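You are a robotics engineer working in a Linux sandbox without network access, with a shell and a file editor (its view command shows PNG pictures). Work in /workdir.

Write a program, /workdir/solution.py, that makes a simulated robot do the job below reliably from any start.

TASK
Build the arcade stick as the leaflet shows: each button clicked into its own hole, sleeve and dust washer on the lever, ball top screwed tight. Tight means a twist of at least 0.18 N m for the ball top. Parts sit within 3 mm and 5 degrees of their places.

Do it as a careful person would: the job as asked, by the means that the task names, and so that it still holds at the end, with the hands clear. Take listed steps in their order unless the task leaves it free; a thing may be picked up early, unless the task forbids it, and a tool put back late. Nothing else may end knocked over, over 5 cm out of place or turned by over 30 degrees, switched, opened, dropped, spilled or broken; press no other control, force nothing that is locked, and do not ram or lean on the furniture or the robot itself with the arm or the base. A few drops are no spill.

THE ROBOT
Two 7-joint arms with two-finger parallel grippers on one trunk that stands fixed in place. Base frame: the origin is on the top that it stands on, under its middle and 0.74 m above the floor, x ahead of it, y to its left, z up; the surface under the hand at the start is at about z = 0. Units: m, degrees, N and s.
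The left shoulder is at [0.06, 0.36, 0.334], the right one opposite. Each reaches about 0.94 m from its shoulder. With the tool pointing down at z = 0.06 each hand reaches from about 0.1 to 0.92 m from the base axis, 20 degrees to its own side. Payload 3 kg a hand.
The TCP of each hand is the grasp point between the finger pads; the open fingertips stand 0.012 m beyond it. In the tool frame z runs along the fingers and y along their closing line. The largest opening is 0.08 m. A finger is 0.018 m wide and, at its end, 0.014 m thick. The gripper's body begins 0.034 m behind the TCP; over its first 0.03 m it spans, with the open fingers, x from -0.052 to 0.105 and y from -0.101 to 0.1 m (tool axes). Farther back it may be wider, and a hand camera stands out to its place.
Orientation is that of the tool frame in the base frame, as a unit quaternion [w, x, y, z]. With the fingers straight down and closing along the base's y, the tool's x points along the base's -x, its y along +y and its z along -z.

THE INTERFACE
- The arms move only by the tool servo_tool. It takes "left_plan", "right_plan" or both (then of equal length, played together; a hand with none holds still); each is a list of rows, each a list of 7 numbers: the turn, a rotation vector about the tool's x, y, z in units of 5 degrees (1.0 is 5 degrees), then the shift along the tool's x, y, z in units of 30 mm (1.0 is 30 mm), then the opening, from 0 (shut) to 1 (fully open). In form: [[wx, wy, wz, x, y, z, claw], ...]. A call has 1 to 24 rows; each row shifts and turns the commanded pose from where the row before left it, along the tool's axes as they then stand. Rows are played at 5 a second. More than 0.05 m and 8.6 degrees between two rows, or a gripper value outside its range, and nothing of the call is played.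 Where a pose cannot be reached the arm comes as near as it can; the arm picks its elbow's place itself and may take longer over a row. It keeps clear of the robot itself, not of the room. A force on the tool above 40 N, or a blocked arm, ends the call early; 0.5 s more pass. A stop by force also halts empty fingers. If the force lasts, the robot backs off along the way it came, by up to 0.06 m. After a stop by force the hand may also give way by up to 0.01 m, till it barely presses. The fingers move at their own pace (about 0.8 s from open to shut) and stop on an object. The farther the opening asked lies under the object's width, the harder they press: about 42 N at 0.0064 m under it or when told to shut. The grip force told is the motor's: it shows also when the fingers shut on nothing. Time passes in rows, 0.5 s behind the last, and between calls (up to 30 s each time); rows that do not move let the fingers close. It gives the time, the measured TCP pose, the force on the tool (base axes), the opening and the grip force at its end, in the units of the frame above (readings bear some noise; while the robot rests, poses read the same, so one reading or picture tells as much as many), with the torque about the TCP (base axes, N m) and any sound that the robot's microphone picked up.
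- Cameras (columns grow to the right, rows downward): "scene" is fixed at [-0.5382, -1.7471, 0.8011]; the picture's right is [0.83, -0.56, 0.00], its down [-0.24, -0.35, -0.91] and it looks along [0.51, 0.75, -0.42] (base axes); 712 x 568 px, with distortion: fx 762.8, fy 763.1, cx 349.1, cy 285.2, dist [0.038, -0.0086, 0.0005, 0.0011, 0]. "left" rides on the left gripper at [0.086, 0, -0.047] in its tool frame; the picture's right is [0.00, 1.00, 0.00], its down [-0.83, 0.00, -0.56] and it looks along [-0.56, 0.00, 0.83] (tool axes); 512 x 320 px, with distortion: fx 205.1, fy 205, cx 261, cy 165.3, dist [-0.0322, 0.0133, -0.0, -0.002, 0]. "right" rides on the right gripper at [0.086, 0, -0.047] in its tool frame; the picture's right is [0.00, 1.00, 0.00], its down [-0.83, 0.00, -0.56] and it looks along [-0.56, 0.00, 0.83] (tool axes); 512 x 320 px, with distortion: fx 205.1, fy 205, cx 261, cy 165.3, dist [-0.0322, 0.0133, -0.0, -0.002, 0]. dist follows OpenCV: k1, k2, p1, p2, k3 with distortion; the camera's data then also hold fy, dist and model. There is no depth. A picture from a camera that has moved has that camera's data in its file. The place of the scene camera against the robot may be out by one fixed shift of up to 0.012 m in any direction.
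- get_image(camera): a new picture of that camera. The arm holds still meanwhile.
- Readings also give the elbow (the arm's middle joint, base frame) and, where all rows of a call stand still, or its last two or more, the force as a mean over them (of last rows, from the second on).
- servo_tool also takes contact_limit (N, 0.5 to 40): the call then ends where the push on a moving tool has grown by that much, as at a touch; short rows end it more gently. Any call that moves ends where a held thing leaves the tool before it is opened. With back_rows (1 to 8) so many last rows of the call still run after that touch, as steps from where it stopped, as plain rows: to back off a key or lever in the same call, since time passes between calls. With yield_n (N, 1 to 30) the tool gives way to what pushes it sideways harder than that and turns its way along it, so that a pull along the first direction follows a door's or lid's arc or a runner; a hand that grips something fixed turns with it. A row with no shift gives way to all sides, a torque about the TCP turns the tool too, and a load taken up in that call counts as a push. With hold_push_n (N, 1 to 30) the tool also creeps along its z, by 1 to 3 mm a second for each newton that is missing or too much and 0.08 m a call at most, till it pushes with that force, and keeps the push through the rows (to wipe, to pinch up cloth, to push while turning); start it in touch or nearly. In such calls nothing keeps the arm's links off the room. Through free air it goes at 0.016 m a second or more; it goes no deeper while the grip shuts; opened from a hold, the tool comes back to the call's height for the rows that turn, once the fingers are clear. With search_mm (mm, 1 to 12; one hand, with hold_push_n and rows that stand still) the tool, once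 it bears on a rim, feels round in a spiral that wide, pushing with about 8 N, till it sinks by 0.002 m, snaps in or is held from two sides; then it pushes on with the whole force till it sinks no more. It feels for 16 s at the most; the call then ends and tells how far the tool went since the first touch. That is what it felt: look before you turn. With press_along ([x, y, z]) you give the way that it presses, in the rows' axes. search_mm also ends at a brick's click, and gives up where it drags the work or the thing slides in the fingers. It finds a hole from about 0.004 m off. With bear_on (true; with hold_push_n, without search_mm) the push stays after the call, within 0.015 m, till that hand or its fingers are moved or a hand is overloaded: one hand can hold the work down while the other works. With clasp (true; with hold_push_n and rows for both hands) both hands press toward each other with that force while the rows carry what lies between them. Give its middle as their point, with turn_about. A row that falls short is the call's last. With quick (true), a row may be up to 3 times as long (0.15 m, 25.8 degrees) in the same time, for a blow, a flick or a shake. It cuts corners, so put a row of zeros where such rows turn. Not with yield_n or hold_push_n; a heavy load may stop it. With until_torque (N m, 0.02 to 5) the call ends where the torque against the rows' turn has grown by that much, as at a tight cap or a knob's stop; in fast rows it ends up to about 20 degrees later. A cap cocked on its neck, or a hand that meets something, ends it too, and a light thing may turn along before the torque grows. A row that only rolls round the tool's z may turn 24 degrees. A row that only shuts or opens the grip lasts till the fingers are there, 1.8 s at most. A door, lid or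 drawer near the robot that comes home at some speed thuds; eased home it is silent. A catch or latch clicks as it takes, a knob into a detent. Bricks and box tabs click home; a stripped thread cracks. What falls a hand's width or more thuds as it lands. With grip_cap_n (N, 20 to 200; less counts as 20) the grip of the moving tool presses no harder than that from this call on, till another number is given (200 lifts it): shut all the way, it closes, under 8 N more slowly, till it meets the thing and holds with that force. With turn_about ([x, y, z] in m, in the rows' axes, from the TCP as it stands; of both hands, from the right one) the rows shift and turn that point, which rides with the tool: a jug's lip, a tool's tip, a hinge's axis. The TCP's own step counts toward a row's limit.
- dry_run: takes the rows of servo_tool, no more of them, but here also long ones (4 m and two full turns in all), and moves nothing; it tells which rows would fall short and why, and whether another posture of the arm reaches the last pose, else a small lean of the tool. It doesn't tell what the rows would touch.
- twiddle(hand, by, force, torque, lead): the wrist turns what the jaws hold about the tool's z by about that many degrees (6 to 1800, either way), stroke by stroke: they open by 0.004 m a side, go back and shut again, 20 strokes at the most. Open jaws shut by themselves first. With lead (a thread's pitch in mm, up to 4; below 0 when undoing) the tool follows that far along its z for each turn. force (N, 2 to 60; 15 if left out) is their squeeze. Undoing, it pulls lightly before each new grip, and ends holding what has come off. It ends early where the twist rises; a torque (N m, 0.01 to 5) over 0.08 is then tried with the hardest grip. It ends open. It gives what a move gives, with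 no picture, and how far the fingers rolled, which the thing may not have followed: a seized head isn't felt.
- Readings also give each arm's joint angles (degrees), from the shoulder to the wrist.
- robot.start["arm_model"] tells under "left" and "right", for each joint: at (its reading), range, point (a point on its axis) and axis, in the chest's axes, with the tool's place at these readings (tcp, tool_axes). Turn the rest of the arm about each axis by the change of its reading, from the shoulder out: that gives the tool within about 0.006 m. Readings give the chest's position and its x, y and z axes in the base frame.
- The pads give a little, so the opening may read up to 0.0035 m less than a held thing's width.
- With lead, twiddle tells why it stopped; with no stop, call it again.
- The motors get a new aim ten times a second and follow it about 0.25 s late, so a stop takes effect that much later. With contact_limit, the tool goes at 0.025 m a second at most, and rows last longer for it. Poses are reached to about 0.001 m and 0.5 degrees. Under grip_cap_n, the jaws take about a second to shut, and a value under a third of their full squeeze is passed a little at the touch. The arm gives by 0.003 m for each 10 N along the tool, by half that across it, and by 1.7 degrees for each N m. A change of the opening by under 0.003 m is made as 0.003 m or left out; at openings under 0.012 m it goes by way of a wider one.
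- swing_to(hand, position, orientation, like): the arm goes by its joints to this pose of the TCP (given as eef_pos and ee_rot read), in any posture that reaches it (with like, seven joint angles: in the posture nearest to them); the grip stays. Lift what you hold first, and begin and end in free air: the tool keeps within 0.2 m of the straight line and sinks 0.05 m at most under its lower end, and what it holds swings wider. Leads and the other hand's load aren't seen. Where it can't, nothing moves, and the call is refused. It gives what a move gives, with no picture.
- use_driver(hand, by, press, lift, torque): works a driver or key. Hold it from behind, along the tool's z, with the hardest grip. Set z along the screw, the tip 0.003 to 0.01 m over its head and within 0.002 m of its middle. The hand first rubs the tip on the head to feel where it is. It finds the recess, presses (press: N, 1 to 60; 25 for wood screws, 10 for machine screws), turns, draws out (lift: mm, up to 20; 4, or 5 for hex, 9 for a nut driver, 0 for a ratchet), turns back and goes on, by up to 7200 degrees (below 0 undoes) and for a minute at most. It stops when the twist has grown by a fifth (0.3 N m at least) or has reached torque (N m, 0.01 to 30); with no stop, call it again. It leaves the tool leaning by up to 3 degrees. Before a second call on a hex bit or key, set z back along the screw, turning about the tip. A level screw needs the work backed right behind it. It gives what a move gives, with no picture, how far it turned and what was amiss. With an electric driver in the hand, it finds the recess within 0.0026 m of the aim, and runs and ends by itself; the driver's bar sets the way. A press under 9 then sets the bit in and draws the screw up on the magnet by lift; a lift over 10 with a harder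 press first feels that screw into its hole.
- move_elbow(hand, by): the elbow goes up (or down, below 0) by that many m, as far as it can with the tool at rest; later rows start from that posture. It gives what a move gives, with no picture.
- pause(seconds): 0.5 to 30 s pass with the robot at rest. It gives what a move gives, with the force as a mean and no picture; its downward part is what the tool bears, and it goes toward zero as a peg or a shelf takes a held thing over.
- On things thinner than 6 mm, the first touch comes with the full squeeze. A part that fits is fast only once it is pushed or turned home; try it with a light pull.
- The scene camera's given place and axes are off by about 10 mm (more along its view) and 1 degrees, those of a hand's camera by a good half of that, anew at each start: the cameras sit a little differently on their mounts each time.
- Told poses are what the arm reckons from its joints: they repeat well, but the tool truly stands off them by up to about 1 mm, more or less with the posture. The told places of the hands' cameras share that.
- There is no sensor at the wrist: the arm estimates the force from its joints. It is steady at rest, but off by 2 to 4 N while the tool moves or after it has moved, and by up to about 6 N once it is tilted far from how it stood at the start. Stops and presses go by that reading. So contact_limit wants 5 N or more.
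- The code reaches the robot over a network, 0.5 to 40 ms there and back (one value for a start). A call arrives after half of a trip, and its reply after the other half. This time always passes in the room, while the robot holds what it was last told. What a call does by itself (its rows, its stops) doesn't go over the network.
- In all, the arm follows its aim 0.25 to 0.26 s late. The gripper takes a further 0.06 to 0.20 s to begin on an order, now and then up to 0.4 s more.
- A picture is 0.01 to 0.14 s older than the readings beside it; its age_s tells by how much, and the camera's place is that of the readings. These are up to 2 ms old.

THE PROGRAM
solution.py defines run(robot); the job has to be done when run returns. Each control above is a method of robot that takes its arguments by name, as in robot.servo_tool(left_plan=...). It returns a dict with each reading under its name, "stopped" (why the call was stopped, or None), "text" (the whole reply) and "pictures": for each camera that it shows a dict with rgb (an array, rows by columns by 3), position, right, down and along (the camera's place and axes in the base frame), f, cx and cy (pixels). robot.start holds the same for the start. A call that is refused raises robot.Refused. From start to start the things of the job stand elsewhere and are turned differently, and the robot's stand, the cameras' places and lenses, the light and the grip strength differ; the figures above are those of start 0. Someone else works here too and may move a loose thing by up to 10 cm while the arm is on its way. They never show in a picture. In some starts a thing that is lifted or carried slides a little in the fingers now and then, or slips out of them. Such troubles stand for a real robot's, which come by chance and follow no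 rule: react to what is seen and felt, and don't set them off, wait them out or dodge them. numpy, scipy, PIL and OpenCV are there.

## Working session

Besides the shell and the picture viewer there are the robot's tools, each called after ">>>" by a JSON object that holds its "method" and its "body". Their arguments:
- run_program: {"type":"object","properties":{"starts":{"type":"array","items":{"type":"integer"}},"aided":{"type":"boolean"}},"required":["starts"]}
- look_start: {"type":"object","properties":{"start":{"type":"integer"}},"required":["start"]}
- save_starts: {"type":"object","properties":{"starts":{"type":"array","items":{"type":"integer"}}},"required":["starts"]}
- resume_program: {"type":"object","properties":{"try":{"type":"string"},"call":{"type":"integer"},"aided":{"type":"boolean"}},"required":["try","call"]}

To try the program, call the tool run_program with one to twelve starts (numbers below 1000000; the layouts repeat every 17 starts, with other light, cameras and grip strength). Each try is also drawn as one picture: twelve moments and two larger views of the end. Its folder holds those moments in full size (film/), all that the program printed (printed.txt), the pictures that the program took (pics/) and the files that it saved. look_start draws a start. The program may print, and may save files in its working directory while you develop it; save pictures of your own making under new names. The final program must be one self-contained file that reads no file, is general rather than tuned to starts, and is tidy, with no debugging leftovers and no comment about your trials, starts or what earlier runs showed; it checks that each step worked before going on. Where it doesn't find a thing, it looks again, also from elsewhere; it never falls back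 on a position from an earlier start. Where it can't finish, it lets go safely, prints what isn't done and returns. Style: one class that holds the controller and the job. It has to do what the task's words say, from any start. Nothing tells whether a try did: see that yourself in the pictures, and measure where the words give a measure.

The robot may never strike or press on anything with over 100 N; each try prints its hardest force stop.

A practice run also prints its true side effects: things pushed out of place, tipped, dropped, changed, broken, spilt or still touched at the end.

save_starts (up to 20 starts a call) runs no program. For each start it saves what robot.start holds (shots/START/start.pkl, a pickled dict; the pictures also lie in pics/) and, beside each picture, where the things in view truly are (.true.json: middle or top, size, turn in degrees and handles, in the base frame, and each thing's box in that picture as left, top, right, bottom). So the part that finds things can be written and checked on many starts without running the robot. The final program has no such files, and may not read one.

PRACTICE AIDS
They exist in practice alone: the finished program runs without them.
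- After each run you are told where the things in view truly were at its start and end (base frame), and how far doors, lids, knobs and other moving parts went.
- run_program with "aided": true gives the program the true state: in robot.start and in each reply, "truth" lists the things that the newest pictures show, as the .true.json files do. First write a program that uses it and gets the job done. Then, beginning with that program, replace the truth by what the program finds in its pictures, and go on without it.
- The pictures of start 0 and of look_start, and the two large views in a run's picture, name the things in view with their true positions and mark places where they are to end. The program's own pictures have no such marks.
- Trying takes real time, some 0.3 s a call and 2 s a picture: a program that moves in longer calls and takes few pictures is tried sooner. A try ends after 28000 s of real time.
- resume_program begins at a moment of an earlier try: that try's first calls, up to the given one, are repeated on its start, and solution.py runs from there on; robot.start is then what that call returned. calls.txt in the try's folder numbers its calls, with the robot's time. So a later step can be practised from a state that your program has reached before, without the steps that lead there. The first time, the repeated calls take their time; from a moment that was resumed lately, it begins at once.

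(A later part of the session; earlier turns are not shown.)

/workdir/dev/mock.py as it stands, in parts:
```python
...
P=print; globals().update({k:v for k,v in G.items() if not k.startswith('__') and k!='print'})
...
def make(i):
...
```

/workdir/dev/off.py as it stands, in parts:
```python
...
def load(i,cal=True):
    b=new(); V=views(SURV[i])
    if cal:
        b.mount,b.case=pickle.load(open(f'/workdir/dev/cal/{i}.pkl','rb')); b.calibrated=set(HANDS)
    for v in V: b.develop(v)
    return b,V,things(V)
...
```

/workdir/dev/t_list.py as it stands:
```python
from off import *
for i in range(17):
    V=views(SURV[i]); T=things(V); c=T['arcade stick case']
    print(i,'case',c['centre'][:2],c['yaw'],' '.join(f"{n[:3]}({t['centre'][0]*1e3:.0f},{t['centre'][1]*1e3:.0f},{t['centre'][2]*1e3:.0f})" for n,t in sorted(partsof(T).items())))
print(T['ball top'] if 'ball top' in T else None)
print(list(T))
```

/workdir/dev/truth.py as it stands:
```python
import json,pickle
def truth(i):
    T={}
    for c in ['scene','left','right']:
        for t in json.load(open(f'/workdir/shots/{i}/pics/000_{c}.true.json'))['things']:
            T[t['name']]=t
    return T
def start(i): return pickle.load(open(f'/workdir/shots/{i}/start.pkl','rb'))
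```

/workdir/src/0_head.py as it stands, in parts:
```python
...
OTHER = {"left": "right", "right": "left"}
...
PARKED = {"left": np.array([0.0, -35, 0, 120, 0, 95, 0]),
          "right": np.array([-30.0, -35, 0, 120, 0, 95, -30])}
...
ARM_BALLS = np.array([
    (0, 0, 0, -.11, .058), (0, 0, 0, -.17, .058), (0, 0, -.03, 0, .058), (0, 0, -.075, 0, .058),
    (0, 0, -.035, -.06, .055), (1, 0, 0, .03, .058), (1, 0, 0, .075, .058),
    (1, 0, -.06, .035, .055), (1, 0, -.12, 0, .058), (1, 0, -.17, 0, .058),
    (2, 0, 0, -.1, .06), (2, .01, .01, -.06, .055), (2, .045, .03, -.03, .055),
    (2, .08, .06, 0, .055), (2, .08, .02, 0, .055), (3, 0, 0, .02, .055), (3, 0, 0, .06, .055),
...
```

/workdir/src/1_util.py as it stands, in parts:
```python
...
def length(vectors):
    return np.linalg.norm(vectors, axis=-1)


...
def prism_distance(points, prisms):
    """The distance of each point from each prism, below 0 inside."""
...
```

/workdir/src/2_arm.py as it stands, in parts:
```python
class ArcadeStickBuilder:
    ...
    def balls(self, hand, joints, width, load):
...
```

```bash
cd /workdir && cat src/8_survey.py src/9_job.py
```

```text
    # Looking round

    def find_case(self):
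        """Looks for the case from above, first where it was last seen."""
        places = [(0.33, y, 0) for y in (-0.3, 0.05, -0.6, 0.35, -0.15)]
        if self.case is not None:
            places.insert(0, self.case[:3, 3])
        for place in places:
            hand = self.hand_for(place)
            case = self.sight_case(self.look(hand, place, 0.28 if place[2] else 0.5, 0, 30))
            if case is not None:
                self.case = shifted(case, (PANEL - case[2, 3]) * UP)
                return
        raise RuntimeError("the case can't be found")

    def sweep(self, hand):
        """Wide views of the table on this hand's side of the case."""
        side = 1 if hand == "left" else -1
        y = self.case[1, 3] + 0.2 * side
        return [self.look(hand, (x, y, 0), distance, yaw * side, tilt) for x, distance, yaw, tilt
                in ((0.25, 0.42, 0, 34), (0.48, 0.5, 0, 10), (0.48, 0.48, -90, 34))]

    def tour(self, hand):
        """Calibrates a hand's camera on the case; returns the wide views taken on the way."""
        for _ in range(4):
            wide = self.sweep(hand)
            near = [self.look(hand, self.case[:3, 3], 0.26, yaw, tilt)
                    for yaw, tilt in ((-70, 10), (0, 30), (70, 10), (0, -5))]
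            sightings = [(view, self.sight_case(view)) for view in wide + near]
            sightings = [(view, case) for view, case in sightings if case is not None]
            if len(sightings) >= 4:
                mount, case, met = self.calibrate(*zip(*sightings))
                if met.min() > 0.4:
                    self.mount[hand], self.case = mount, case
                    return wide
            self.find_case()
        raise RuntimeError(f"the {hand} camera doesn't show the case plainly")

    def survey(self):
        """Finds the case, how the cameras sit, what is in the way and where the parts are."""
        for hand in HANDS:
            tool = self.tool(hand)
            self.move(hand, shifted(tool, max(0.4 - tool[2, 3], 0.01) * UP))
        self.find_case()
        views = self.tour("right") + self.tour("left")
        self.map_room(views)
        self.spot_parts(views)

    def spot_parts(self, views):
        """Notes for each loose part where the views suggest that it is."""
        for name in reversed([name for name in SHAPES if name not in self.done]):
            self.hints[name] = self.candidates(name, views)
            self.parts.pop(name, None)
            if self.hints[name]:
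                self.parts[name] = self.fit_part(name, views, pose(self.hints[name][0]),
                                                 [0.01] * 3 + [FIXED] * 3, (4, 2, 1.5))[0]

    def hand_for(self, place):
        """The hand that is at ease at a place; one that is already at work is preferred."""
        if self.held is not None:
            return self.held.hand
        return min(HANDS, key=lambda hand: abs(length((place - self.shoulder[hand])[:2]) - 0.45)
                   + 0.1 * self.parked(hand))

    def locate(self, name):
        """Finds a part's pose from close by, searching the table if it isn't where it was."""
        for _ in range(3):
            known = [self.parts.pop(name)[:3, 3]] if name in self.parts else []
            for place in known + self.hints.pop(name, []):
                hand = self.hand_for(place)
                yaw = bearing(place - self.shoulder[hand]) + self.random.uniform(-20, 20)
                views = [self.look(hand, place, 0.2, yaw + turn, 2, name) for turn in (-55, 55)]
                part = self.recognise(name, views)
                if part is not None:
                    self.parts[name] = part
                    return
            self.spot_parts(self.sweep("right") + self.sweep("left"))
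        raise RuntimeError("it can't be found")

    def support(self, place):
        """The height of what lies under a place."""
        tops = [prism(shifted(self.case, -PANEL * UP), CASE)] + self.block[:1]
        return max([0] + [top[14] for top in tops if prism_distance(place * [1, 1, 0], [top]) < 0])

    def recognise(self, name, views):
        for place in self.candidates(name, views):
            part, met = self.fit_part(name, views, pose(place), [0.01] * 3 + [FIXED] * 3, (9, 5, 3))
            part[2, 3] = self.support(part[:3, 3]) + SHAPES[name].foot + 0.012 * (name == "washer")
            part, met = self.fit_part(name, views, part, [0.01] * 2 + [FIXED] * 4)
            if met.mean() > 0.5:
                return part
        return None

    # Planning

    def seat(self, name):
        """A part's pose in the finished stick."""
        return self.case @ pose((*HOLES.get(name, LEVER), SHAPES[name].seat))

    def choose(self, hand, ways, name, opening, extra=0):
        """The plan for the best of these ways; those near a way that has failed are shunned."""
        ways = np.array(ways)
        costs, joints = self.rate(hand, ways, self.obstacles(but=name), opening)
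        costs += extra + length(joints - self.joints(hand)) / 400
        for tried in self.tried:
            apart = length(((ways[:, -1] - tried.way[-1]) * [1.5, 1.5, 4, 60]).reshape(-1, 16))
            costs += 6 * np.exp(-apart ** 2) * (tried.hand == hand)
        best = costs.argmin()
        return SimpleNamespace(hand=hand, cost=costs[best], way=ways[best], joints=joints[best])

    def grasp_way(self, name, yaw, tilt):
        """The tool's poses from above a loose part down to the grasp."""
        part = self.parts[name]
        tool = hand_pose(carry(part, SHAPES[name].hold * UP), yaw, tilt) @ pose(-GROOVE * UP)
        lowest = carry(tool, [(-0.009, 0, FINGERTIP), (0.009, 0, FINGERTIP)])[:, 2].min()
        tool = shifted(tool, max(self.support(part[:3, 3]) + 0.002 - lowest, 0) * UP)
        lifted = shifted(tool, 0.025 * UP)
        return [lifted @ pose(-0.025 * UP), lifted, tool]

    def plan_insertion(self, hand, name, held):
        """The best way to bring a part that is held like this to its seat."""
        shape = SHAPES[name]
        ways = [[self.seat(name) @ pose(rise * UP, yaw) @ np.linalg.inv(held)
                 for rise in (shape.entry + 0.02, shape.drop)] for yaw in range(0, 360, 10)]
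        slant = lean(-held[:3, 2])
        if name == "ball":
            ways = [way + [way[-1] @ pose(yaw=turn) for turn in range(25, STROKE + 1, 25)] for way in ways]
            return self.choose(hand, ways, name, 0.05, 0 if slant < 8 else np.inf)
        ways += [[above, shifted(below, rise * UP)] for rise in (0.004, 0.008) for above, below in ways]
        return self.choose(hand, ways, name, shape.release, slant / 10 + np.repeat((0, 1.5, 5), 36))

    def plan_staging(self, hand, name, held):
        """The best way to stand a held part on a free spot, or at least to turn it toward that."""
        reach = length((self.bare[:, None] - list(self.shoulder.values()))[..., :2])
        room = prism_distance(self.bare + 0.02 * UP, self.stand + self.obstacles(but=name)).min(1)
        strain = (((reach - 0.5) / 0.25) ** 4).sum(1) + 8 * ramp(room, 0.09, 0.02) ** 2
        options = list(product(np.argsort(strain)[:8], range(0, 360, 30)))
        ways = [[pose(self.bare[spot] + (SHAPES[name].foot + rise) * UP, yaw) @ np.linalg.inv(held)
                 for rise in (0.05, 0.001)] for spot, yaw in options]
        return self.choose(hand, ways, name, SHAPES[name].release, strain[np.transpose(options)[0]])

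    def easiest_insertion(self, name):
        square = pose((GROOVE + SHAPES[name].hold) * UP, 0, 180)
        return min(self.plan_insertion(hand, name, square).cost for hand in HANDS)

    def plan_grasp(self, name, opening):
        """The grasp from which the part gets most easily to its seat."""
        easiest, best = self.easiest_insertion(name), None
        for tilt, hand in product((0, -6, 6, 18, -18, 30, -30, 40, 48, 56), HANDS):
            if best is not None and best.cost < easiest + min(abs(tilt) / 10, DETOUR):
                break
            ways = np.array([self.grasp_way(name, yaw, tilt) for yaw in range(0, 360, 10)])
            unseen = self.blocked(ways[:, 0], self.parts[name][:3, 3], name)
            plan = self.choose(hand, ways, name, opening, abs(tilt) / 30 + 4 * unseen)
            if np.isfinite(plan.cost):
                held = np.linalg.inv(plan.way[-1]) @ self.parts[name]
                plan.cost += min(self.plan_insertion(hand, name, held).cost, easiest + DETOUR)
            if best is None or plan.cost < best.cost:
                best = plan
        return best

    # Handling a part

    def approach(self, plan):
        """Brings the tool to the start of a plan's way and checks that it can go on from there."""
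        if not np.isfinite(plan.cost):
            raise RuntimeError("no arm can get there")
        self.tried.append(plan)
        self.park(OTHER[plan.hand])
        self.swing(plan.hand, plan.joints)
        rows = self.rows(plan.hand, plan.way[1:], 1, 90)
        if f"{plan.hand} hand would fall short" in self.act("dry_run", **{f"{plan.hand}_plan": rows.tolist()}):
            raise RuntimeError(f"the {plan.hand} arm would fall short")

    def take(self, name):
        """Picks a loose part up."""
        shape = SHAPES[name]
        opening = 2 * shape.radius + 0.016
        plan = self.plan_grasp(name, opening)
        hand = plan.hand
        self.grip(hand, opening)
        self.approach(plan)
        part, met = self.fit_part(name, [self.picture(hand)], self.parts[name], [0.002] * 2)
        if met[0] < 0.3:
            self.tried.pop()
            raise RuntimeError("it isn't where it was")
        above, lifted, grasp = shifted(plan.way, (part - self.parts[name])[:3, 3])
        self.parts[name] = part
        if self.glide(hand, lifted, grasp, pace=0.004, contact_limit=9):
            raise RuntimeError("the fingers met something on their way down")
        self.move(hand, grasp, within=0.001)
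        self.grip(hand, 0)
        if not self.holds(hand, name):
            self.grip(hand, opening)
            raise RuntimeError("the fingers didn't close on it")
        held = np.linalg.inv(self.tool(hand)) @ self.parts.pop(name)
        slant = np.degrees(np.arctan2(held[0, 2], held[2, 2]))
        self.hold(hand, name, pose(held[:3, 3] * [1, 0, 1], 0, slant))
        self.move(hand, lifted, above, pace=0.008)
        self.tried.pop()
        self.check_hold(name, self.picture(hand))

    def holds(self, hand, name):
        return -0.0045 < self.width(hand) - 2 * SHAPES[name].radius < 0.001

    def hold(self, hand, name, part):
        """Notes how a part lies in a hand."""
        shape = SHAPES[name]
        self.held = SimpleNamespace(hand=hand, part=part)
        self.load[hand] = np.array([(*carry(part, height * UP), shape.radius)
                                    for height in (0, shape.radius - shape.foot)])

    def check_hold(self, name, view):
        """Follows a part that has slid in the fingers."""
        self.fit_part(name, [view], view.tool @ self.held.part, [0.0007, 0.0005, 0.003, 0, 0.03])

    def check_case(self, view):
        """Follows the case; where it has been moved, the step has to begin anew."""
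        case = self.fit_case(view, self.case, 0.002, (6, 3, 2, 1.5))
        if case is None:
            self.tried.clear()
            self.find_case()
            raise RuntimeError("the case isn't where it was")
        self.case = case

    def release(self, name):
        hand = self.held.hand
        self.parts[name] = self.tool(hand) @ self.held.part
        self.held, self.load[hand] = None, np.zeros((0, 4))
        self.grip(hand, SHAPES[name].release)
        self.move(hand, shifted(self.tool(hand), 0.04 * UP), pace=0.01)

    def set_down(self, name, plan):
        self.approach(plan)
        self.feel(plan.hand, shifted(plan.way[-1], 0.01 * UP), 8, pace=0.004)
        self.feel(plan.hand, shifted(plan.way[-1], -0.004 * UP), 6)
        self.tried.pop()
        self.release(name)

    def insert(self, name, plan):
        """Lowers the held part into its hole or over the lever."""
        hand, shape = plan.hand, SHAPES[name]
        drop = ((plan.way[1] @ self.held.part) - self.seat(name))[2, 3]
        self.approach(plan)
        view = self.picture(hand)
        self.check_case(view)
        self.check_hold(name, view)
        seated = shifted(plan.way[0], (self.seat(name) - plan.way[0] @ self.held.part)[:3, 3])
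        self.move(hand, shifted(seated, (shape.entry + 0.004) * UP), pace=0.006, within=0.0008)
        goal = shifted(seated, drop * UP)
        if self.feel(hand, goal, 8) > 0.003:
            self.play(hand, np.zeros((3, 7)), hold_push_n=8, search_mm=5,
                      press_along=(-self.tool(hand)[2, :3]).tolist())
            if self.tool(hand)[2, 3] - goal[2, 3] > 0.003:
                raise RuntimeError("it doesn't go in")
        self.tried.pop()

    def press(self, name):
        """Clicks a button home with shut fingers."""
        top = self.seat(name)[:3, 3] + 0.0072 * UP
        options = list(product(range(0, 360, 15), (0, 12, -12, 24)))
        ways = [[hand_pose(top + rise * UP, yaw, tilt) @ pose(-FINGERTIP * UP) for rise in (0.035, 0)]
                for yaw, tilt in options]
        plan = min((self.choose(hand, ways, name, 0, np.abs(options)[:, 1] / 8 + self.parked(hand))
                    for hand in HANDS), key=lambda plan: plan.cost)
        hand = plan.hand
        self.grip(hand, 0)
        self.approach(plan)
        view = self.picture(hand)
        self.check_case(view)
        self.fit_part(name, [view], shifted(self.seat(name), 0.001 * UP), [0.001, 0.001, 0.003])
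        above, goal = shifted(plan.way, self.seat(name)[:3, 3] + 0.0072 * UP - top)
        self.feel(hand, shifted(goal, 0.008 * UP), 10, pace=0.003)
        proud = self.feel(hand, shifted(goal, -0.012 * UP), 24, pace=0.0012) - 0.012
        self.move(hand, above, pace=0.01)
        if not any("snap" in sound for sound in self.sounds):
            raise RuntimeError("it didn't click")

    def screw(self, name):
        hand = self.held.hand
        start = self.tool(hand)
        self.roll(hand, STROKE, hold_push_n=5)
        turned = self.tool(hand)
        self.play(hand, [[0, 0, 0, 0, 0, -0.04, 0]] * 4)
        if self.tool(hand)[2, 3] - turned[2, 3] > 0.002:
            raise RuntimeError("the thread hasn't caught")
        self.play(hand, [[0, 0, 0, 0, 0, 0.04, 0]] * 3)
        self.held, self.load[hand] = None, np.zeros((0, 4))
        self.parts[name] = self.seat(name)
        idle = []
        for turn in range(STROKE, 2 * THREAD, STROKE):
            steps = 10 if turn >= THREAD else 1
            self.grip(hand, BALL.release)
            idle += [self.roll(hand, -STROKE / steps) for _ in range(steps)]
            self.move(hand, shifted(start, -min(turn, THREAD) / 360e3 * UP))
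            self.grip(hand, 0)
            if not self.holds(hand, name):
                raise RuntimeError("it has left the fingers")
            twist = np.mean([self.roll(hand, STROKE / steps) for _ in range(steps)]) - np.mean(idle)
            if steps > 1 and twist > 1.2 * TIGHT:
                self.grip(hand, BALL.release)
                self.move(hand, shifted(self.tool(hand), 0.05 * UP), pace=0.01)
                print(f"ball top tightened with {twist:.2f} N m")
                return
        raise RuntimeError("it doesn't get tight")

    # The job

    def advance(self, name):
        """Does the next thing that a part needs; returns whether it is fast in its place now."""
        if self.held is None:
            self.locate(name)
            self.take(name)
        plan = self.plan_insertion(self.held.hand, name, self.held.part)
        if plan.cost > self.easiest_insertion(name) + DETOUR:
            self.set_down(name, self.plan_staging(self.held.hand, name, self.held.part))
            return False
        self.sounds.clear()
        self.insert(name, plan)
        if name == "ball":
            self.screw(name)
            return True
        self.release(name)
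        if name in HOLES:
            self.press(name)
        else:
            self.fit_part(name, [self.picture(plan.hand)], self.seat(name), [0.001, 0.001, 0.003])
        return True

    def back_off(self, name):
        """After a mishap: takes the hands up from the work and notes if the part was lost."""
        if self.held is not None and not self.holds(self.held.hand, name):
            self.release(name)
            self.parts[name][2, 3] = 0.02
        for hand in HANDS:
            if self.tool(hand)[2, 3] < 0.12:
                self.glide(hand, shifted(self.tool(hand), 0.035 * UP), pace=0.004, contact_limit=12)

    def install(self, name):
        self.tried.clear()
        for _ in range(12):
            try:
                if self.advance(name):
                    self.done.append(name)
                    return
            except RuntimeError as trouble:
                print(f"{name}: {trouble}")
                self.back_off(name)
        raise RuntimeError(f"gave up on the {name}")

    def build(self):
        try:
            self.survey()
            for name in SHAPES:
                self.install(name)
        except RuntimeError as trouble:
            print(f"Stopped: {trouble}")
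        for hand in HANDS:
            self.park(hand)


def run(robot):
    ArcadeStickBuilder(robot).build()
```

```bash
cd /workdir && cat dev/hook.py dev/mock.py dev/t_gen.py dev/sub.py dev/build.sh dev/lg.sh; python3 dev/t_list.py | cut -c1-260
```

```text
# ---------------- development hooks ----------------
import pickle as _pk, time as _tm, traceback as _tb
np.set_printoptions(suppress=True, precision=4, linewidth=220)
_log = open("log.txt", "w")
_print=print
def log(*a): _print(*a, file=_log, flush=True)
_B = ArcadeStickBuilder
_act, _pic = _B.act, _B.picture
_B.ncall = 0; _B.npic = 0
def _act2(self, control, **k):
    self.ncall += 1
    try:
        r = _act(self, control, **k)
    except self.robot.Refused as e:
        self.ncall -= 1; log("  REFUSED", control, str(e)[:200], np.round(k.get("like", 0)), np.round(k.get("position", 0), 3)); raise
    if control == "dry_run":
        if any("would fall" in a for a in r): log("  DRY", r["text"][:200])
    elif control != "get_image":
        h = k.get("hand") or ("left" if "left_plan" in k else "right")
        ex = {a: v for a, v in r.items() if not a.startswith(("left_", "right_", "chest", "left joints", "right joints")) and a not in ("time", "text", "pictures", "truth", "stops so far") and v}
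        op = {a: v for a, v in k.items() if a not in ("hand", "position", "orientation", "like") and "plan" not in a}
        if control == "swing_to": op = "dq %.0f" % np.abs(self.joints(h) - k["like"]).max(), self.joints(h).round().tolist()
        log(f"  #{self.ncall} t={r.get('time', 0):.1f} {control[:5]} {h[0]} n{len(k.get(h + '_plan', []))}", self.tool(h)[:3, 3], "w", self.width(h), "F", np.array(self.readings[h+"_ft_force"]), "T", self.readings[h + "_ft_torque"], op or "", ex or "")
    return r
def _pic2(self, hand):
    v = _pic(self, hand)
    v.truth = self.readings.get("truth"); v.n = self.npic; self.npic += 1
    v.tag = "/".join(f.name for f in _tb.extract_stack()[:-1] if f.name not in ("new", "look"))[-28:]
    d = {k: getattr(v, k) for k in ("hand", "rgb", "told", "lens", "distortion", "tool", "width", "joints", "truth", "n", "tag")}
    d["state"] = _pk.dumps({k: getattr(self, k, None) for k in ("mount", "case", "parts", "done", "scenery", "leaflets", "block", "bare", "white", "held", "load", "opening", "hints")})
    with open("views.pkl", "ab") as f: _pk.dump(d, f)
    log(f"  #{self.ncall} PIC {v.n} {hand} {v.tag}")
    return v
_B.act, _B.picture = _act2, _pic2
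def _short(n): return {'shaft':'sleeve','dust':'washer','arcade':'case'}.get(n.split()[0],n.split()[0])
def tru(b,name):
    for t in b.readings.get('truth') or []:
        if _short(t['name'])==name and any(k in t['name'] for k in('button','ball','washer','sleeve','case')):
            return f"TRUE {t['centre']} tilt {t.get('tilt')} yaw {t.get('yaw')} z {t.get('foot_top_z')}"
    return ''
def _wrap(fn,after):
    old=getattr(_B,fn)
    def new(self,*a,**k):
        t=_tm.process_time(); r=old(self,*a,**k); s=after(self,r,*a,**k)
        if s is not None: log(f"{fn} [{_tm.process_time()-t:.1f}s]",*s)
        return r
    setattr(_B,fn,new)
_wrap('fit_part',lambda s,r,n,v,g,*a,**k:(n,len(v),r[0][:3,3],'d',((r[0]-g)[:3,3]*1e3).round(1),'lean %.0f'%lean(r[0][:3,2]),'met',r[1].round(2),tru(s,n)))
_wrap('fit_case',lambda s,r,v,g,gv,*a:None if gv>.005 and r is not None else('NONE',) if r is None else (r[:3,3],'%.2f'%bearing(r[:3,0]),'d',((r-g)[:3,3]*1e3).round(1),tru(s,'case')))
_wrap('calibrate',lambda s,r,*a:(r[0],r[1][:3,3],r[2].round(2)))
_wrap('plan_grasp',lambda s,r,*a:(r.hand,'%.1f'%r.cost,'yaw %.0f tilt %.0f'%(bearing(r.way[-1][:3,1])-90,np.degrees(np.arcsin(r.way[-1][2,0]))),r.joints.round()))
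_wrap('route',lambda s,r,*a:(len(r),) if len(r)>1 else None)
def _inhand(s,r,n,v):
    t=[t for t in v.truth or [] if _short(t['name'])==n and 'plug' not in t['name'] and 'lead' not in t['name']]
    tr=(carry(np.linalg.inv(v.tool),t[0]['centre'])*1e3).round(1) if t else ''
    return n,'held',(s.held.part[:3,3]*1e3).round(1),'slant %.0f'%lean(-s.held.part[:3,2]),'true',tr,t and t[0].get('tilt'),'w',v.width,'grip',s.readings[v.hand+'_grip_force']
_wrap('check_hold',_inhand)
_print=print
def print(*a): log('SAY',*a)
_inst=_B.install
def _inst2(s,n): log('=====',n,'call',s.ncall,'pic',s.npic); _inst(s,n)
_B.install=_inst2
def run(robot):
    t0=_tm.time(); b=ArcadeStickBuilder(robot)
    try: b.build()
    except Exception: log(_tb.format_exc()); _print('EXC')
    _print('real %.0f'%(_tm.time()-t0),'done',len(b.done))
"""kinematics-only mock: python3 mock.py LAYOUTS [v]  (perception stubbed, planning real)"""
import sys,glob,time,os,pickle; sys.path.insert(0,'/workdir/dev'); os.chdir('/tmp')
import off
from truth import start
G={}; exec(compile(''.join(open(f).read() for f in sorted(glob.glob('/workdir/src/*.py'))+['/workdir/dev/hook.py']),'/workdir/solution.py','exec'),G)
P=print; globals().update({k:v for k,v in G.items() if not k.startswith('__') and k!='print'})
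class Fake:
    class Refused(Exception): pass
    def __init__(s,i): s.start=start(i); s.start['pictures']={}
    def set(s,h,q):
        T=s.b.frames(h,q)[7]; return {h+'_joint angles':q,h+'_eef_pos':T[:3,3],h+'_ee_rot':Rotation.from_matrix(T[:3,:3]).as_quat(scalar_first=True),'stopped':None,'text':''}
    def swing_to(s,hand,position,orientation,like): return s.set(hand,np.array(like))
    def dry_run(s,**k): return {}
    def pause(s,**k): return {'stopped':None}
    def servo_tool(s,**k):
        b=s.b; h='left' if 'left_plan' in k else 'right'; T=b.tool(h); q=b.joints(h); r=np.array(k[h+'_plan']); assert len(r)<=24
        pull=len(r)==4 and r[0,6]==0 and -.05<r[0,5]<0
        for w in r*(not pull):
            D=pose(w[3:6]*.03); D[:3,:3]=Rotation.from_rotvec(w[:3]*5,degrees=True).as_matrix(); T=T@D
            q=b.solve(h,T[None],q[None],5)[0][0]
        o=s.set(h,q); w=r[-1,6]*.08
        o[h+'_gripper_width']=w or 2*SHAPES[s.name].radius-.001; o['heard']='snap' if k.get('contact_limit',0)>15 else ''; o[h+'_ft_torque']=[0,0,.4*(w==0)]
        return o
def make(i):
    b0,V,T=off.load(i); f=f'/tmp/room{i}.pkl'
    if not os.path.exists(f):
        b0.map_room([V[k] for k in(1,2,3,8,9,10)]); pickle.dump({k:getattr(b0,k) for k in('scenery','leaflets','block','bare','case')},open(f,'wb'))
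    r=Fake(i); b=r.b=ArcadeStickBuilder(r); b.__dict__.update(pickle.load(open(f,'rb')))
    for h in HANDS: b.readings.update(r.set(h,PARKED[h]))
    b.parts={n:off.truepose(n,t) for n,t in off.partsof(T).items()}
    b.picture=lambda h:SimpleNamespace(tool=b.tool(h),hand=h,truth=None,width=0)
    b.fit_part=lambda n,v,g,*a,**k:(g,np.ones(len(v))); b.fit_case=lambda v,g,*a:g
    b.check_hold=lambda *a:None; b.inspect=lambda *a:True
    loc=b.locate
    def locate(n):
        r.name=n; p=r.p=b.parts.setdefault(n,getattr(r,"p",0)).copy(); b.recognise=lambda *a:p
        if p[2,3]<SHAPES[n].foot and p[2,2]>.9: p[2,3]=SHAPES[n].foot
        loc(n)
    b.locate=locate
    return b
def play(b,n):
    out=[]; ap=ArcadeStickBuilder.approach
    def approach(p):
        out.append('%s%s %.1f t%.0f'%(sys._getframe(1).f_code.co_name[:2],p.hand[0].upper()+'f'*int(abs(p.joints[4])>100),p.cost,np.degrees(np.arcsin(p.way[-1][2,0])))); ap(b,p)
    b.approach=approach; G['print']=lambda *a:out.append('!'+a[0].split(':')[-1]) if 'N m' not in a[0] else 0
    try: b.install(n)
    except RuntimeError as e: out=out[:6]+['FAIL']; b.held=None; b.load={h:np.zeros((0,4)) for h in HANDS}
    return out
if __name__=='__main__':
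    for i in eval(sys.argv[1]):
        b=make(i); t0=time.time()
        for n in SHAPES:
            o=play(b,n)
            if len(sys.argv)>2 or any(x[:2] in('se','FA') or x[0]=='!' or float(x.split()[1])>8 for x in o): P(i,n,*o,sep=' | ')
    P(time.time()-t0)
from mock import *
import base64
rng=np.random.default_rng(1); OUT=[]; Z=np.zeros((0,4))
def gaps(b,h,q,op):
    c,r=b.balls(h,q,op,Z); f,fr=b.balls(OTHER[h],PARKED[OTHER[h]][None],.08,Z)
    return (prism_distance(c[:,10:],b.stand).min(2)-r[10:]).min(1),(length(c[:,:,None]-f[0])-r[:,None]-fr).min((1,2)),c,r
for i,n in((3,'sleeve'),(16,'orange'),(11,'orange'),(0,'blue')):
    b=make(i)
    for m in SHAPES:
        if m==n: break
        b.done.append(m)
    op=2*SHAPES[n].radius+.01; O=b.obstacles(n)
    for h in HANDS:
        C=np.array(list(product(range(0,360,10),range(-42,80,6)))); W=np.array([b.grasp_way(n,*c)[-1]@pose(-.003*UP) for c in C])
        q,k=b.postures(h,W); s,o,c,r=gaps(b,h,q,op); room=(np.minimum(prism_distance(c[:,10:],O).min(2),c[:,10:,2])-r[10:]).min(1)
        g=(room>.002)&(s>-.004)&(o>.015); ids=[np.flatnonzero(g&(k==u))[0] for u in np.unique(k[g])]; ids=sorted(ids,key=lambda j:-s[j])[:30]
        P(i,n,h,len(ids))
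        OUT+=[(h,f'{i}{n} {C[k[j]]} room {room[j]*1e3:.0f}',W[k[j]],q[j],op) for j in ids]
for h,tag,cen,N in(('right','own',(.06,-.36),120),('left','other',(.06,-.36),160),('left','mast',(-.02,0),140),('right','mast',(-.02,0),60)):
    M=6000; a=np.radians(rng.uniform(-70,70,M)); d=rng.uniform(.08,.26,M)
    W=np.array([hand_pose((cen[0]+d[j]*np.cos(a[j]),cen[1]+d[j]*np.sin(a[j]),rng.choice([.03,.03,.03,.08,.15])),rng.uniform(0,360),rng.choice([0,0,0,18,-18,40])) for j in range(M)])
    q,k=b.postures(h,W); u=np.unique(k,return_index=True)[1][:2500]; q,k=q[u],k[u]; s,o,c,r=gaps(b,h,q,.045); m=np.minimum(s,o-.025)
    ids=np.flatnonzero((m>0)&(m<.045)&((c[:,10:,2]-r[10:]).min(1)>0))[:N]; P(h,tag,len(ids))
    OUT+=[(h,tag,W[k[j]],q[j],.045) for j in ids]
pickle.dump(OUT,open('/workdir/dev/probe.pkl','wb'))
open('/workdir/dev/st.py','w').write(f"import base64 as _b64\nJOBS=_pk.loads(_b64.b64decode({base64.b64encode(pickle.dumps(OUT))!r}))\n")
import os; os.chdir('/workdir')
def sub(f,a,b,n=1):
    import glob
    f=glob.glob(f'src/{f}*.py')[0] if '/' not in f else f
    s=open(f).read(); assert a in s,(f,a); open(f,'w').write(s.replace(a,b,n))
def method(f,name,new):
    """replace a whole method"""
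    import glob,re
    f=glob.glob(f'src/{f}*.py')[0]; s=open(f).read()
    a=s.index(f'    def {name}('); m=re.search(r'\n(    def |    # |def )',s[a+5:]); b=a+5+m.start()+1 if m else len(s)
    open(f,'w').write(s[:a]+(new.strip('\n')+'\n\n' if new else '')+s[b:])
#!/bin/bash
# usage: build.sh [extra dev files]; none -> clean final program
cd /workdir; cat src/*.py "$@" > solution.py; python3 -m py_compile solution.py && wc -l solution.py
#!/bin/bash
# lg.sh RUNGLOB : compact log
f=$(ls -d /workdir/runs/$1* | tail -1)/log.txt
grep -v "swing\|PIC\|^route" $f | sed "s/stopped in row \([0-9]*\) ([a-z]* hand): the force on the tool changed by as much as was[^\"]*/TOUCH row \1/; s/  */ /g; s/'//g; s/ t=[0-9.]*//" | cut -c1-${2:-220}
0 case [0.361, -0.445] -88.0 bal(422,-226,27) blu(170,-431,17) ora(187,-538,17) pin(199,-727,17) sle(184,-227,15) tea(288,-709,17) was(330,-227,23) whi(105,-563,17) yel(205,-624,17)
1 case [0.324, -0.234] -96.0 bal(181,-36,17) blu(152,-512,17) ora(196,-423,17) pin(243,-490,17) sle(447,-222,15) tea(169,-211,17) was(349,-25,23) whi(92,-228,17) yel(431,-470,17)
2 case [0.35, -0.147] -87.0 bal(234,168,17) blu(250,-409,17) ora(167,-45,17) pin(344,-341,17) sle(354,24,15) tea(215,-295,17) was(281,86,23) whi(200,-241,17) yel(435,-336,17)
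3 case [0.351, -0.459] -94.0 bal(203,-240,17) blu(277,-675,17) ora(179,-722,17) pin(203,-596,17) sle(197,-401,15) tea(140,-632,17) was(371,-250,23) whi(208,-474,17) yel(420,-662,17)
4 case [0.33, -0.109] -87.0 bal(156,165,17) blu(192,-179,17) ora(241,-341,17) pin(106,-175,17) sle(446,-96,15) tea(199,-240,17) was(268,125,23) whi(469,-315,17) yel(441,-383,17)
5 case [0.277, -0.15] 91.0 bal(205,154,17) blu(444,-251,17) ora(427,-363,17) pin(308,-347,17) sle(391,31,15) tea(410,-92,17) was(371,118,23) whi(245,-351,17) yel(437,-153,17)
6 case [0.347, -0.104] -90.0 bal(519,81,17) blu(371,-324,17) ora(119,-141,17) pin(250,-430,17) sle(204,-116,15) tea(261,-331,17) was(289,123,23) whi(194,-171,17) yel(392,-389,17)
7 case [0.356, -0.125] -86.0 bal(400,137,17) blu(149,-166,17) ora(212,-248,17) pin(313,-330,17) sle(83,-42,15) tea(370,-393,17) was(253,115,23) whi(184,-39,17) yel(576,-380,17)
8 case [0.356, -0.114] -86.0 bal(363,166,17) blu(260,-297,17) ora(138,-193,17) pin(411,-408,17) sle(156,97,15) tea(203,-103,17) was(330,85,23) whi(198,-310,17) yel(284,-388,17)
9 case [0.236, -0.125] -130.0 bal(333,163,17) blu(463,-254,17) ora(198,-354,17) pin(290,-388,17) sle(288,77,25) tea(275,-322,17) was(330,85,23) whi(371,-338,17) yel(517,-337,17)
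10 case [0.367, -0.403] -89.0 bal(138,-245,17) blu(359,-632,17) ora(247,-511,17) pin(252,-591,17) sle(568,-221,15) tea(94,-561,17) was(330,-215,23) whi(180,-509,17) yel(128,-664,17)
11 case [0.358, -0.418] -87.0 bal(191,-260,17) blu(227,-526,17) ora(162,-416,17) pin(416,-652,17) sle(370,-210,25) tea(89,-703,17) was(322,-226,23) whi(281,-623,17) yel(232,-690,17)
12 case [0.342, -0.138] -88.0 bal(439,144,17) blu(90,-163,17) ora(532,-352,17) pin(277,-345,17) sle(221,-110,15) tea(153,-184,17) was(302,106,23) whi(459,-374,17) yel(269,-414,17)
13 case [0.348, -0.41] -91.0 bal(411,-131,17) blu(293,-696,17) ora(300,-616,17) pin(100,-719,17) sle(189,-479,15) tea(197,-622,17) was(308,-203,23) whi(411,-617,17) yel(356,-632,17)
14 case [0.347, -0.145] -89.0 bal(209,2,17) blu(329,-356,17) ora(219,-314,17) pin(165,-152,17) sle(263,170,15) tea(448,-387,17) was(350,67,23) whi(251,-450,17) yel(209,-227,17)
15 case [0.299, -0.115] -85.0 bal(276,103,27) blu(393,-311,17) ora(266,-430,17) pin(268,-298,17) sle(101,-127,15) tea(556,-363,17) was(367,119,23) whi(208,-316,17) yel(473,-383,17)
16 case [0.34, -0.33] -90.0 bal(451,-154,17) blu(388,-600,17) ora(193,-361,17) pin(176,-258,17) sle(136,-145,15) tea(134,-628,17) was(330,-115,23) whi(246,-591,17) yel(354,-514,17)
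{'name': 'ball top', 'centre': [0.451, -0.154, 0.017], 'size': [0.035, 0.035, 0.034], 'yaw': 91.0, 'tilt': 0, 'foot_top_z': [0.0, 0.034]}
['arcade stick case', 'shaft sleeve', 'dust washer', 'orange arcade button', 'pink arcade button', 'white arcade button', 'teal arcade button', 'blue arcade button', 'yellow arcade button', 'ball top', 'arcade stick leaflet', 'gamepad leaflet', 'peg block', 'b
```

```bash
cd /workdir && cat > dev/t_probe.py <<'E'
from mock import *
J=pickle.load(open('/workdir/dev/probe.pkl','rb')); R=pickle.load(open('/workdir/runs/020_start2/res.pkl','rb'))
Z=np.zeros((0,4))
b=make(2)
def gaps(b,h,q,op):
    c,r=b.balls(h,q,op,Z); f,fr=b.balls(OTHER[h],PARKED[OTHER[h]][None],.08,Z)
    d=(prism_distance(c[:,10:],b.stand)-r[10:,None])[0]; o=(length(c[:,:,None]-f[0])-r[:,None]-fr)[0]
    own=(length(c[0,23:,None]-c[0,:10])-r[23:,None]-r[:10])
    return d.min(),np.unravel_index(d.argmin(),d.shape),o.min(),np.unravel_index(o.argmin(),o.shape),own.min()
if __name__=='__main__':
  for (h,tag,W,q,op),(t,s) in zip(J,R):
    v='OK' if 'every row' in t else 'ok' if 'another posture' in t else 'NO'
    if tag[0].isdigit():
        g=gaps(b,h,q[None],op)
        P(h[0],tag,v,'stand %.0f'%(g[0]*1e3),int(g[1][0])+10,int(g[1][1]),'oth %.0f own %.0f'%(g[2]*1e3,g[4]*1e3),'q5 %.0f'%q[4])
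E
cd dev && python3 t_probe.py | cut -c1-100 | column -c 200 | head -100
```

```text
bash: column: command not found
Exception ignored on flushing sys.stdout:
BrokenPipeError: [Errno 32] Broken pipe
```

View /workdir/start0/pics/000_scene.png

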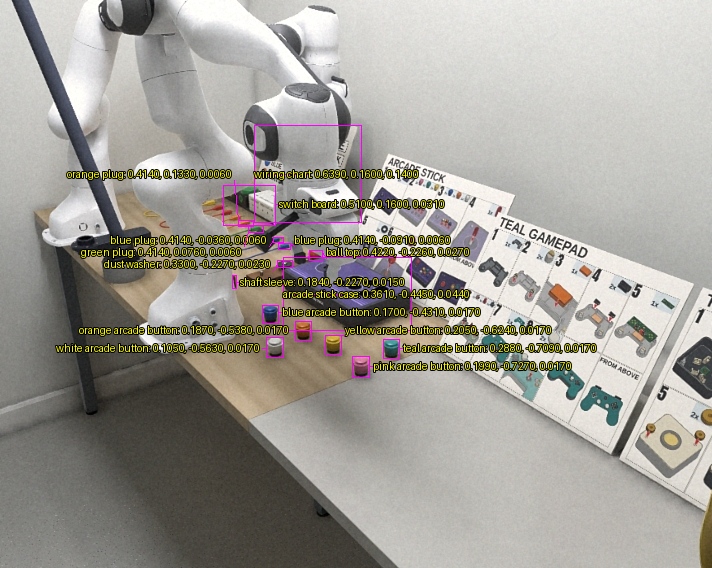

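```bash
cd /workdir/dev && python3 t_probe.py > /tmp/p.txt; wc -l /tmp/p.txt; grep -v " NO " /tmp/p.txt | head -70; echo; grep -c " NO " /tmp/p.txt;  grep " NO " /tmp/p.txt | awk '{k=$1 $2; if (n[k]++<3) print}'
```

```text
161 /tmp/p.txt
r 11orange [350  54] room 5 OK stand 12 79 0 oth 457 own 36 q5 -8
r 11orange [ 0 54] room 5 OK stand 12 79 0 oth 455 own 36 q5 -13
r 0blue [130 -30] room 6 ok stand 27 82 2 oth 501 own 67 q5 160
r 0blue [130 -24] room 9 ok stand 22 77 0 oth 500 own 60 q5 157
r 0blue [120 -30] room 2 ok stand 22 82 2 oth 512 own 66 q5 159
r 0blue [120 -24] room 8 ok stand 21 77 0 oth 510 own 59 q5 157
r 0blue [10 48] room 3 OK stand 18 79 0 oth 455 own 41 q5 -24
r 0blue [ 0 48] room 3 OK stand 16 79 0 oth 456 own 40 q5 -18
r 0blue [350  48] room 3 OK stand 16 79 0 oth 458 own 39 q5 -11
r 0blue [20 48] room 5 OK stand 15 84 2 oth 455 own 43 q5 -32
r 0blue [340  48] room 6 OK stand 15 79 0 oth 460 own 39 q5 -5
r 0blue [330  48] room 3 OK stand 15 79 0 oth 463 own 39 q5 0
r 0blue [10 42] room 7 OK stand 9 79 0 oth 498 own 12 q5 -43
r 0blue [ 0 42] room 7 OK stand 7 79 0 oth 478 own 31 q5 -30
r 0blue [350  42] room 7 OK stand 5 79 0 oth 465 own 29 q5 -17
r 0blue [340  42] room 10 OK stand 3 79 0 oth 463 own 27 q5 -8

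145
l 3sleeve [130  -6] room 7 NO stand 15 77 0 oth 28 own 389 q5 -4
l 3sleeve [200  -6] room 6 NO stand 15 64 0 oth 32 own 384 q5 -1
l 3sleeve [190  -6] room 6 NO stand 14 75 0 oth 32 own 385 q5 -1
r 3sleeve [130  -6] room 7 NO stand 15 77 0 oth 466 own 42 q5 157
r 3sleeve [200  -6] room 6 NO stand 15 64 0 oth 454 own 38 q5 -146
r 3sleeve [190  -6] room 6 NO stand 14 75 0 oth 454 own 50 q5 -146
l 16orange [210  -6] room 8 NO stand 5 75 0 oth 30 own 369 q5 -0
l 16orange [150  -6] room 8 NO stand 4 77 0 oth 24 own 379 q5 -3
l 16orange [180  -6] room 8 NO stand 4 75 0 oth 28 own 374 q5 -1
r 16orange [210  -6] room 8 NO stand 5 75 0 oth 456 own 37 q5 -150
r 16orange [150  -6] room 8 NO stand 4 77 0 oth 456 own 38 q5 157
r 16orange [180  -6] room 8 NO stand 4 75 0 oth 454 own 41 q5 155
l 11orange [20 54] room 3 NO stand 4 84 2 oth 36 own 370 q5 37
l 11orange [20 48] room 8 NO stand 4 84 2 oth 28 own 370 q5 34
l 11orange [30 48] room 6 NO stand -1 84 2 oth 29 own 359 q5 38
r 11orange [130 -30] room 8 NO stand 12 82 2 oth 501 own 54 q5 158
r 11orange [10 54] room 5 NO stand 9 84 2 oth 454 own 36 q5 -18
r 11orange [130 -24] room 12 NO stand 7 77 0 oth 500 own 46 q5 155
l 0blue [20 48] room 5 NO stand 15 84 2 oth 43 own 376 q5 32
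l 0blue [20 42] room 9 NO stand 13 79 0 oth 37 own 376 q5 29
l 0blue [20 36] room 16 NO stand 7 79 0 oth 32 own 377 q5 26
r 0blue [130 -18] room 13 NO stand 15 77 0 oth 498 own 52 q5 154
r 0blue [120 -18] room 11 NO stand 14 77 0 oth 506 own 51 q5 155
r 0blue [110 -18] room 7 NO stand 14 46 2 oth 514 own 51 q5 156
```

```bash
cd /workdir && grep -h "DRY\|plan_grasp" runs/019_start3/log.txt | tail -24 | cut -c1-260; cat > dev/t_probe2.py <<'E'
from t_probe import *
import collections
grp=lambda k:'arm%d'%ARM_BALLS[k,0] if k<32 else 'body' if k<64 else 'body2' if k<71 else 'bulge' if k<75 else 'box' if k<79 else 'cam' if k<81 else 'fing'
D=collections.defaultdict(list)
for (h,tag,W,q,op),(t,s) in zip(J,R):
    v='+' if 'every row' in t or 'another posture' in t else '-'
    g=gaps(b,h,q[None],op)
    if g[2]<.06: D[('other',grp(g[3][0]),grp(g[3][1]))].append((round(g[2]*1e3),v+'(%d)'%round(g[0]*1e3)))
    else: D[(grp(g[1][0]+10),int(g[1][1]))].append((round(g[0]*1e3),v))
for k in sorted(D,key=str): P(k,' '.join(f'{a}{v}' for a,v in sorted(set(D[k]))))
E
cd dev; python3 t_probe2.py | cut -c1-900
```

```text
plan_grasp [0.2s] right 2.8 yaw -40 tilt -0 [-64.   7.  -7. 159.   3.  14. -34.]
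plan_grasp [0.4s] right 7.7 yaw 10 tilt 6 [  29.   17.  -73.  163. -143.  -20.   90.]
plan_grasp [0.7s] right 10.4 yaw -240 tilt -6 [  -1.    5.  -32.  168. -158.  -14.    5.]
  DRY right hand would fall short: row 1, 2 (row 1: the arm would meet the robot's body; short by 0.025 m and 0.0 degrees; no clear posture reaches the last pose from here; it does with the tool turned by [
plan_grasp [0.6s] right 10.9 yaw -180 tilt -6 [-52.   7.  47. 167. 159. -15.  16.]
  DRY right hand would fall short: row 1 (row 1: the arm would meet the robot's body; short by 0.025 m and 1.0 degrees; no clear posture reaches the last pose from here; it does with the tool turned by [-11
plan_grasp [0.6s] right 14.4 yaw -160 tilt -6 [-36.   5.  35. 168. 159. -15.  -1.]
  DRY right hand would fall short: row 1, 2 (row 1: the arm would meet the robot's body; short by 0.027 m and 1.0 degrees; no clear posture reaches the last pose from here; it does with the tool turned by [
plan_grasp [0.7s] right 11.5 yaw 30 tilt 18 [ -18.   15.   27.  162.  148.  -25. -169.]
plan_grasp [0.6s] right 14.7 yaw -210 tilt -6 [-70.   9.  60. 167. 159. -16.  41.]
  DRY right hand would fall short: row 1 (row 1: the arm would meet the robot's body; short by 0.023 m and 1.0 degrees; no clear posture reaches the last pose from here; it does with the tool turned by [-4.
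plan_grasp [0.7s] right 11.8 yaw -70 tilt 18 [ -92.   24.   64.  162.  155.  -23. -114.]
  DRY right hand would fall short: row 1 (row 1: the arm would meet the robot's body; short by 0.025 m and 1.0 degrees; no clear posture reaches the last pose from here; it does with the tool turned by [-5.
plan_grasp [0.8s] left 8.9 yaw 30 tilt 18 [75. 57.  1. 69. 21. 50. 93.]
plan_grasp [0.7s] right 17.5 yaw 30 tilt 18 [ -17.   15.   27.  162.  149.  -25. -169.]
  DRY right hand would fall short: row 1, 2 (row 1: the arm would meet the robot's body; short by 0.021 m and 0.0 degrees; no clear posture reaches the last pose from here; it does with the tool turned by [
plan_grasp [0.7s] right 18.2 yaw -240 tilt -6 [  -1.    5.  -32.  168. -158.  -14.    5.]
  DRY right hand would fall short: row 1 (row 1: the arm would meet the robot's body; short by 0.021 m and 1.0 degrees; no clear posture reaches the last pose from here; it does with the tool turned by [-7.
plan_grasp [0.8s] right 16.1 yaw -250 tilt -18 [ -25.   14.  -21.  162. -149.  -24.   -7.]
  DRY right hand would fall short: row 1 (row 1: the arm would meet the robot's body; short by 0.023 m and 0.0 degrees; no clear posture reaches the last pose from here; it does with the tool turned by [-5.
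plan_grasp [0.6s] right 20.6 yaw -160 tilt -6 [-36.   5.  35. 168. 159. -15.  -1.]
  DRY right hand would fall short: row 1, 2 (row 1: the arm would meet the robot's body; short by 0.029 m and 1.0 degrees; no clear posture reaches the last pose from here; it does with the tool turned by [
plan_grasp [1.0s] right 17.8 yaw -70 tilt 18 [ -92.   24.   64.  162.  155.  -23. -114.]
  DRY right hand would fall short: row 1, 2 (row 1: the arm would meet the robot's body; short by 0.025 m and 0.0 degrees; no clear posture reaches the last pose from here; it does with the tool turned by [
('arm3', 6) 31+ 74+
('arm4', 0) 45+
('arm4', 6) 1+ 9+ 17+ 18+ 24+ 27+ 31+ 33+
('arm5', 5) 39+
('arm5', 6) 3- 5- 7+ 16+ 25+ 28+ 33+ 35+
('arm6', 5) 40+
('body', 0) -4- -3- 0- 1- 2- 3- 4- 5- 6- 10- 11- 14+ 14- 17+ 26+ 28+ 29+ 30+ 34+ 38+ 41+ 44+ 47+ 49+ 65- 67+ 70+ 77+ 82+
('body', 1) 27+ 30+ 35+ 45+
('body', 2) 3- 6- 7- 8- 10- 11+ 11- 12+ 14- 16+ 18+ 21+ 23+ 24+ 25+ 26+ 27+ 28+ 30+ 31+ 33+ 34+ 35+ 36+ 39+ 40+ 41+ 42+ 45+ 47+ 53+ 60+
('body', 3) 27+ 37+ 41+
('body', 4) 7+ 20+ 25+
('body', 5) 0+ 1+ 3+ 4+ 5+ 7+ 8- 9+ 10+ 14+ 15+ 17+ 18+ 19+ 20+ 21+ 22+ 24+ 25+ 26+ 27+ 29+ 32+ 34+ 38+ 43+ 57+ 72+
('body', 6) 2- 8- 11- 15+ 17+ 22+ 23+ 45+
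('body2', 0) 1- 3- 4- 5- 6- 8- 12- 14- 15- 16- 29+ 32+ 36+ 37+ 43+ 44+ 64+
('body2', 1) 23+
('body2', 4) 14+ 20+
('body2', 5) 3+ 8+ 21+ 23+ 27+ 32+ 44+
('box', 0) -4- -3- -1- 0- 1- 3- 4- 5- 6- 7- 8- 9- 10- 11- 12- 13- 14- 15- 20- 21+ 22+ 29+ 30- 33+ 43+ 45+
('box', 2) 90+
('box', 3) 32+ 38+
('box', 4) 0-
('box', 5) 0+ 4+ 5+ 9+ 15+ 21+ 22+ 23+ 29+ 35+ 36+ 40+ 53+
('bulge', 0) 1- 2- 4- 5- 6- 8- 10- 12- 16- 32- 33+ 35+ 41+ 42+ 44+ 48+
('bulge', 1) 5-
('bulge', 5) 5+ 19+
('bulge', 6) 12- 19+ 20+
('cam', 0) -3- -2- -1- 0- 1- 2- 3+ 3- 5+ 5- 6- 7+ 7- 8+ 9+ 9- 10- 12+ 13+ 13- 15+ 16+ 18+ 20+ 22+ 24+ 25+ 29+ 30+ 34+ 35+ 36+ 37+ 38+ 38- 39+ 42+ 101+
('cam', 1) 6- 9- 10-
('cam', 2) 19+ 24+ 25+ 26+ 30+ 32+ 35+ 48+ 54+ 56+
('cam', 3) 22+ 32+
('cam', 4) 11+
('cam', 5) 0+ 5+ 7+ 9+ 10+ 13+ 16+ 19+ 20+ 23+ 24+ 25+ 29+ 30+ 35+ 36+ 43+ 77+
('cam', 6) 13+ 21+ 22+ 43+
('fing', 0) 27- 32+ 44+
('fing', 2) -2- -1- 1- 4- 6- 9- 12- 15+ 22+ 27+
('fing', 5) 18+ 26+ 29+ 32+ 33+ 44+ 45+
('other', 'arm4', 'arm0') 44+(69) 46+(60) 49+(64)
('other', 'arm4', 'arm1') 54+(47) 57+(65)
('other', 'arm5', 'arm0') 25-(4) 39+(22) 57+(3)
('other', 'arm5', 'arm1') 17-(-1) 18-(-3) 18-(-4) 19-(-1) 21-(2) 21-(6) 21-(7) 21-(8) 22-(3) 22-(6) 24-(-2) 24-(4) 25+(23) 25-(3) 26+(26) 26+(48) 26-(48) 27+(27) 27+(37) 27+(52) 27+(9) 27-(3) 27-(5) 28-(15) 28-(4) 29+(57) 29+(98) 29-(13) 29-(21) 29-(3) 29-(5) 29-(8) 29-(95) 30+(39) 30-(12) 30-(17) 30-(3) 30-(5) 30-(8) 31+(21) 31+(23) 31+(29) 31-(13) 31-(21) 32-(10) 32-(12) 32-(13) 32-(14) 32-(15) 32-(8) 34+(45) 34+(61) 35+(26) 37+(56) 38+(20) 38+(37) 38+(64) 38-(64) 39+(67) 39-(50) 40+(26) 40+(32) 40+(57) 41+(31) 41-(36) 42+(46) 42-(65) 43+(63) 45+(16) 45+(33) 45+(41) 45+(49) 46+(32) 46+(40) 46+(46) 47-(16) 47-(62) 49+(5) 49+(68) 49-(39) 50+(42) 51+(29) 51+(42) 51+(57) 52+(30) 52+(37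) 52+(82) 53+(38) 53+(41) 53+(53) 54+(25) 54+(33) 54+(46) 55+(25) 56+(20) 56+(39) 56+(41) 56+(61) 56-(58) 57+(32) 57+(69) 58+(29) 58+(40) 58+(83) 60+(37)
('other', 'arm6', 'arm1') 30+(52) 33+(58)
('other', 'body', 'arm0') 33-(2) 36+(40) 53+(25) 53-(25)
('other', 'body2', 'arm0') 35-(10) 36-(11) 50+(27) 58+(37)
('other', 'bulge', 'arm0') 24-(1) 25-(1) 29-(1) 29-(4) 31-(2) 31-(3) 31-(6) 33+(28) 35+(35) 35-(11) 35-(4) 36-(6) 38-(-3) 40+(10) 42+(19) 43-(10) 45+(20) 46+(23) 46-(7) 48+(21) 48+(23) 48+(25) 50+(25) 52+(25) 53+(8) 55-(13) 56+(29) 56+(30) 57+(32) 58+(33) 60+(36)
('other', 'bulge', 'arm1') 31+(91) 41+(63) 51+(61) 55+(103) 55+(29)
('other', 'cam', 'arm0') 21-(-3) 25-(-3) 25-(-4) 25-(44) 27+(11) 27-(-3) 27-(2) 28-(-2) 28-(0) 28-(4) 29-(-1) 29-(3) 30+(24) 30+(46) 30-(46) 30-(67) 31-(6) 32-(2) 32-(7) 32-(8) 33-(2) 34-(0) 34-(3) 34-(6) 36-(4) 37-(13) 38-(8) 40-(-2) 41-(11) 43-(15) 43-(2) 44-(3) 45+(16) 49+(57) 49-(7) 51-(10) 53+(28) 53+(41) 54-(1)
('other', 'cam', 'arm1') 34+(82) 40+(77) 52+(72)
```

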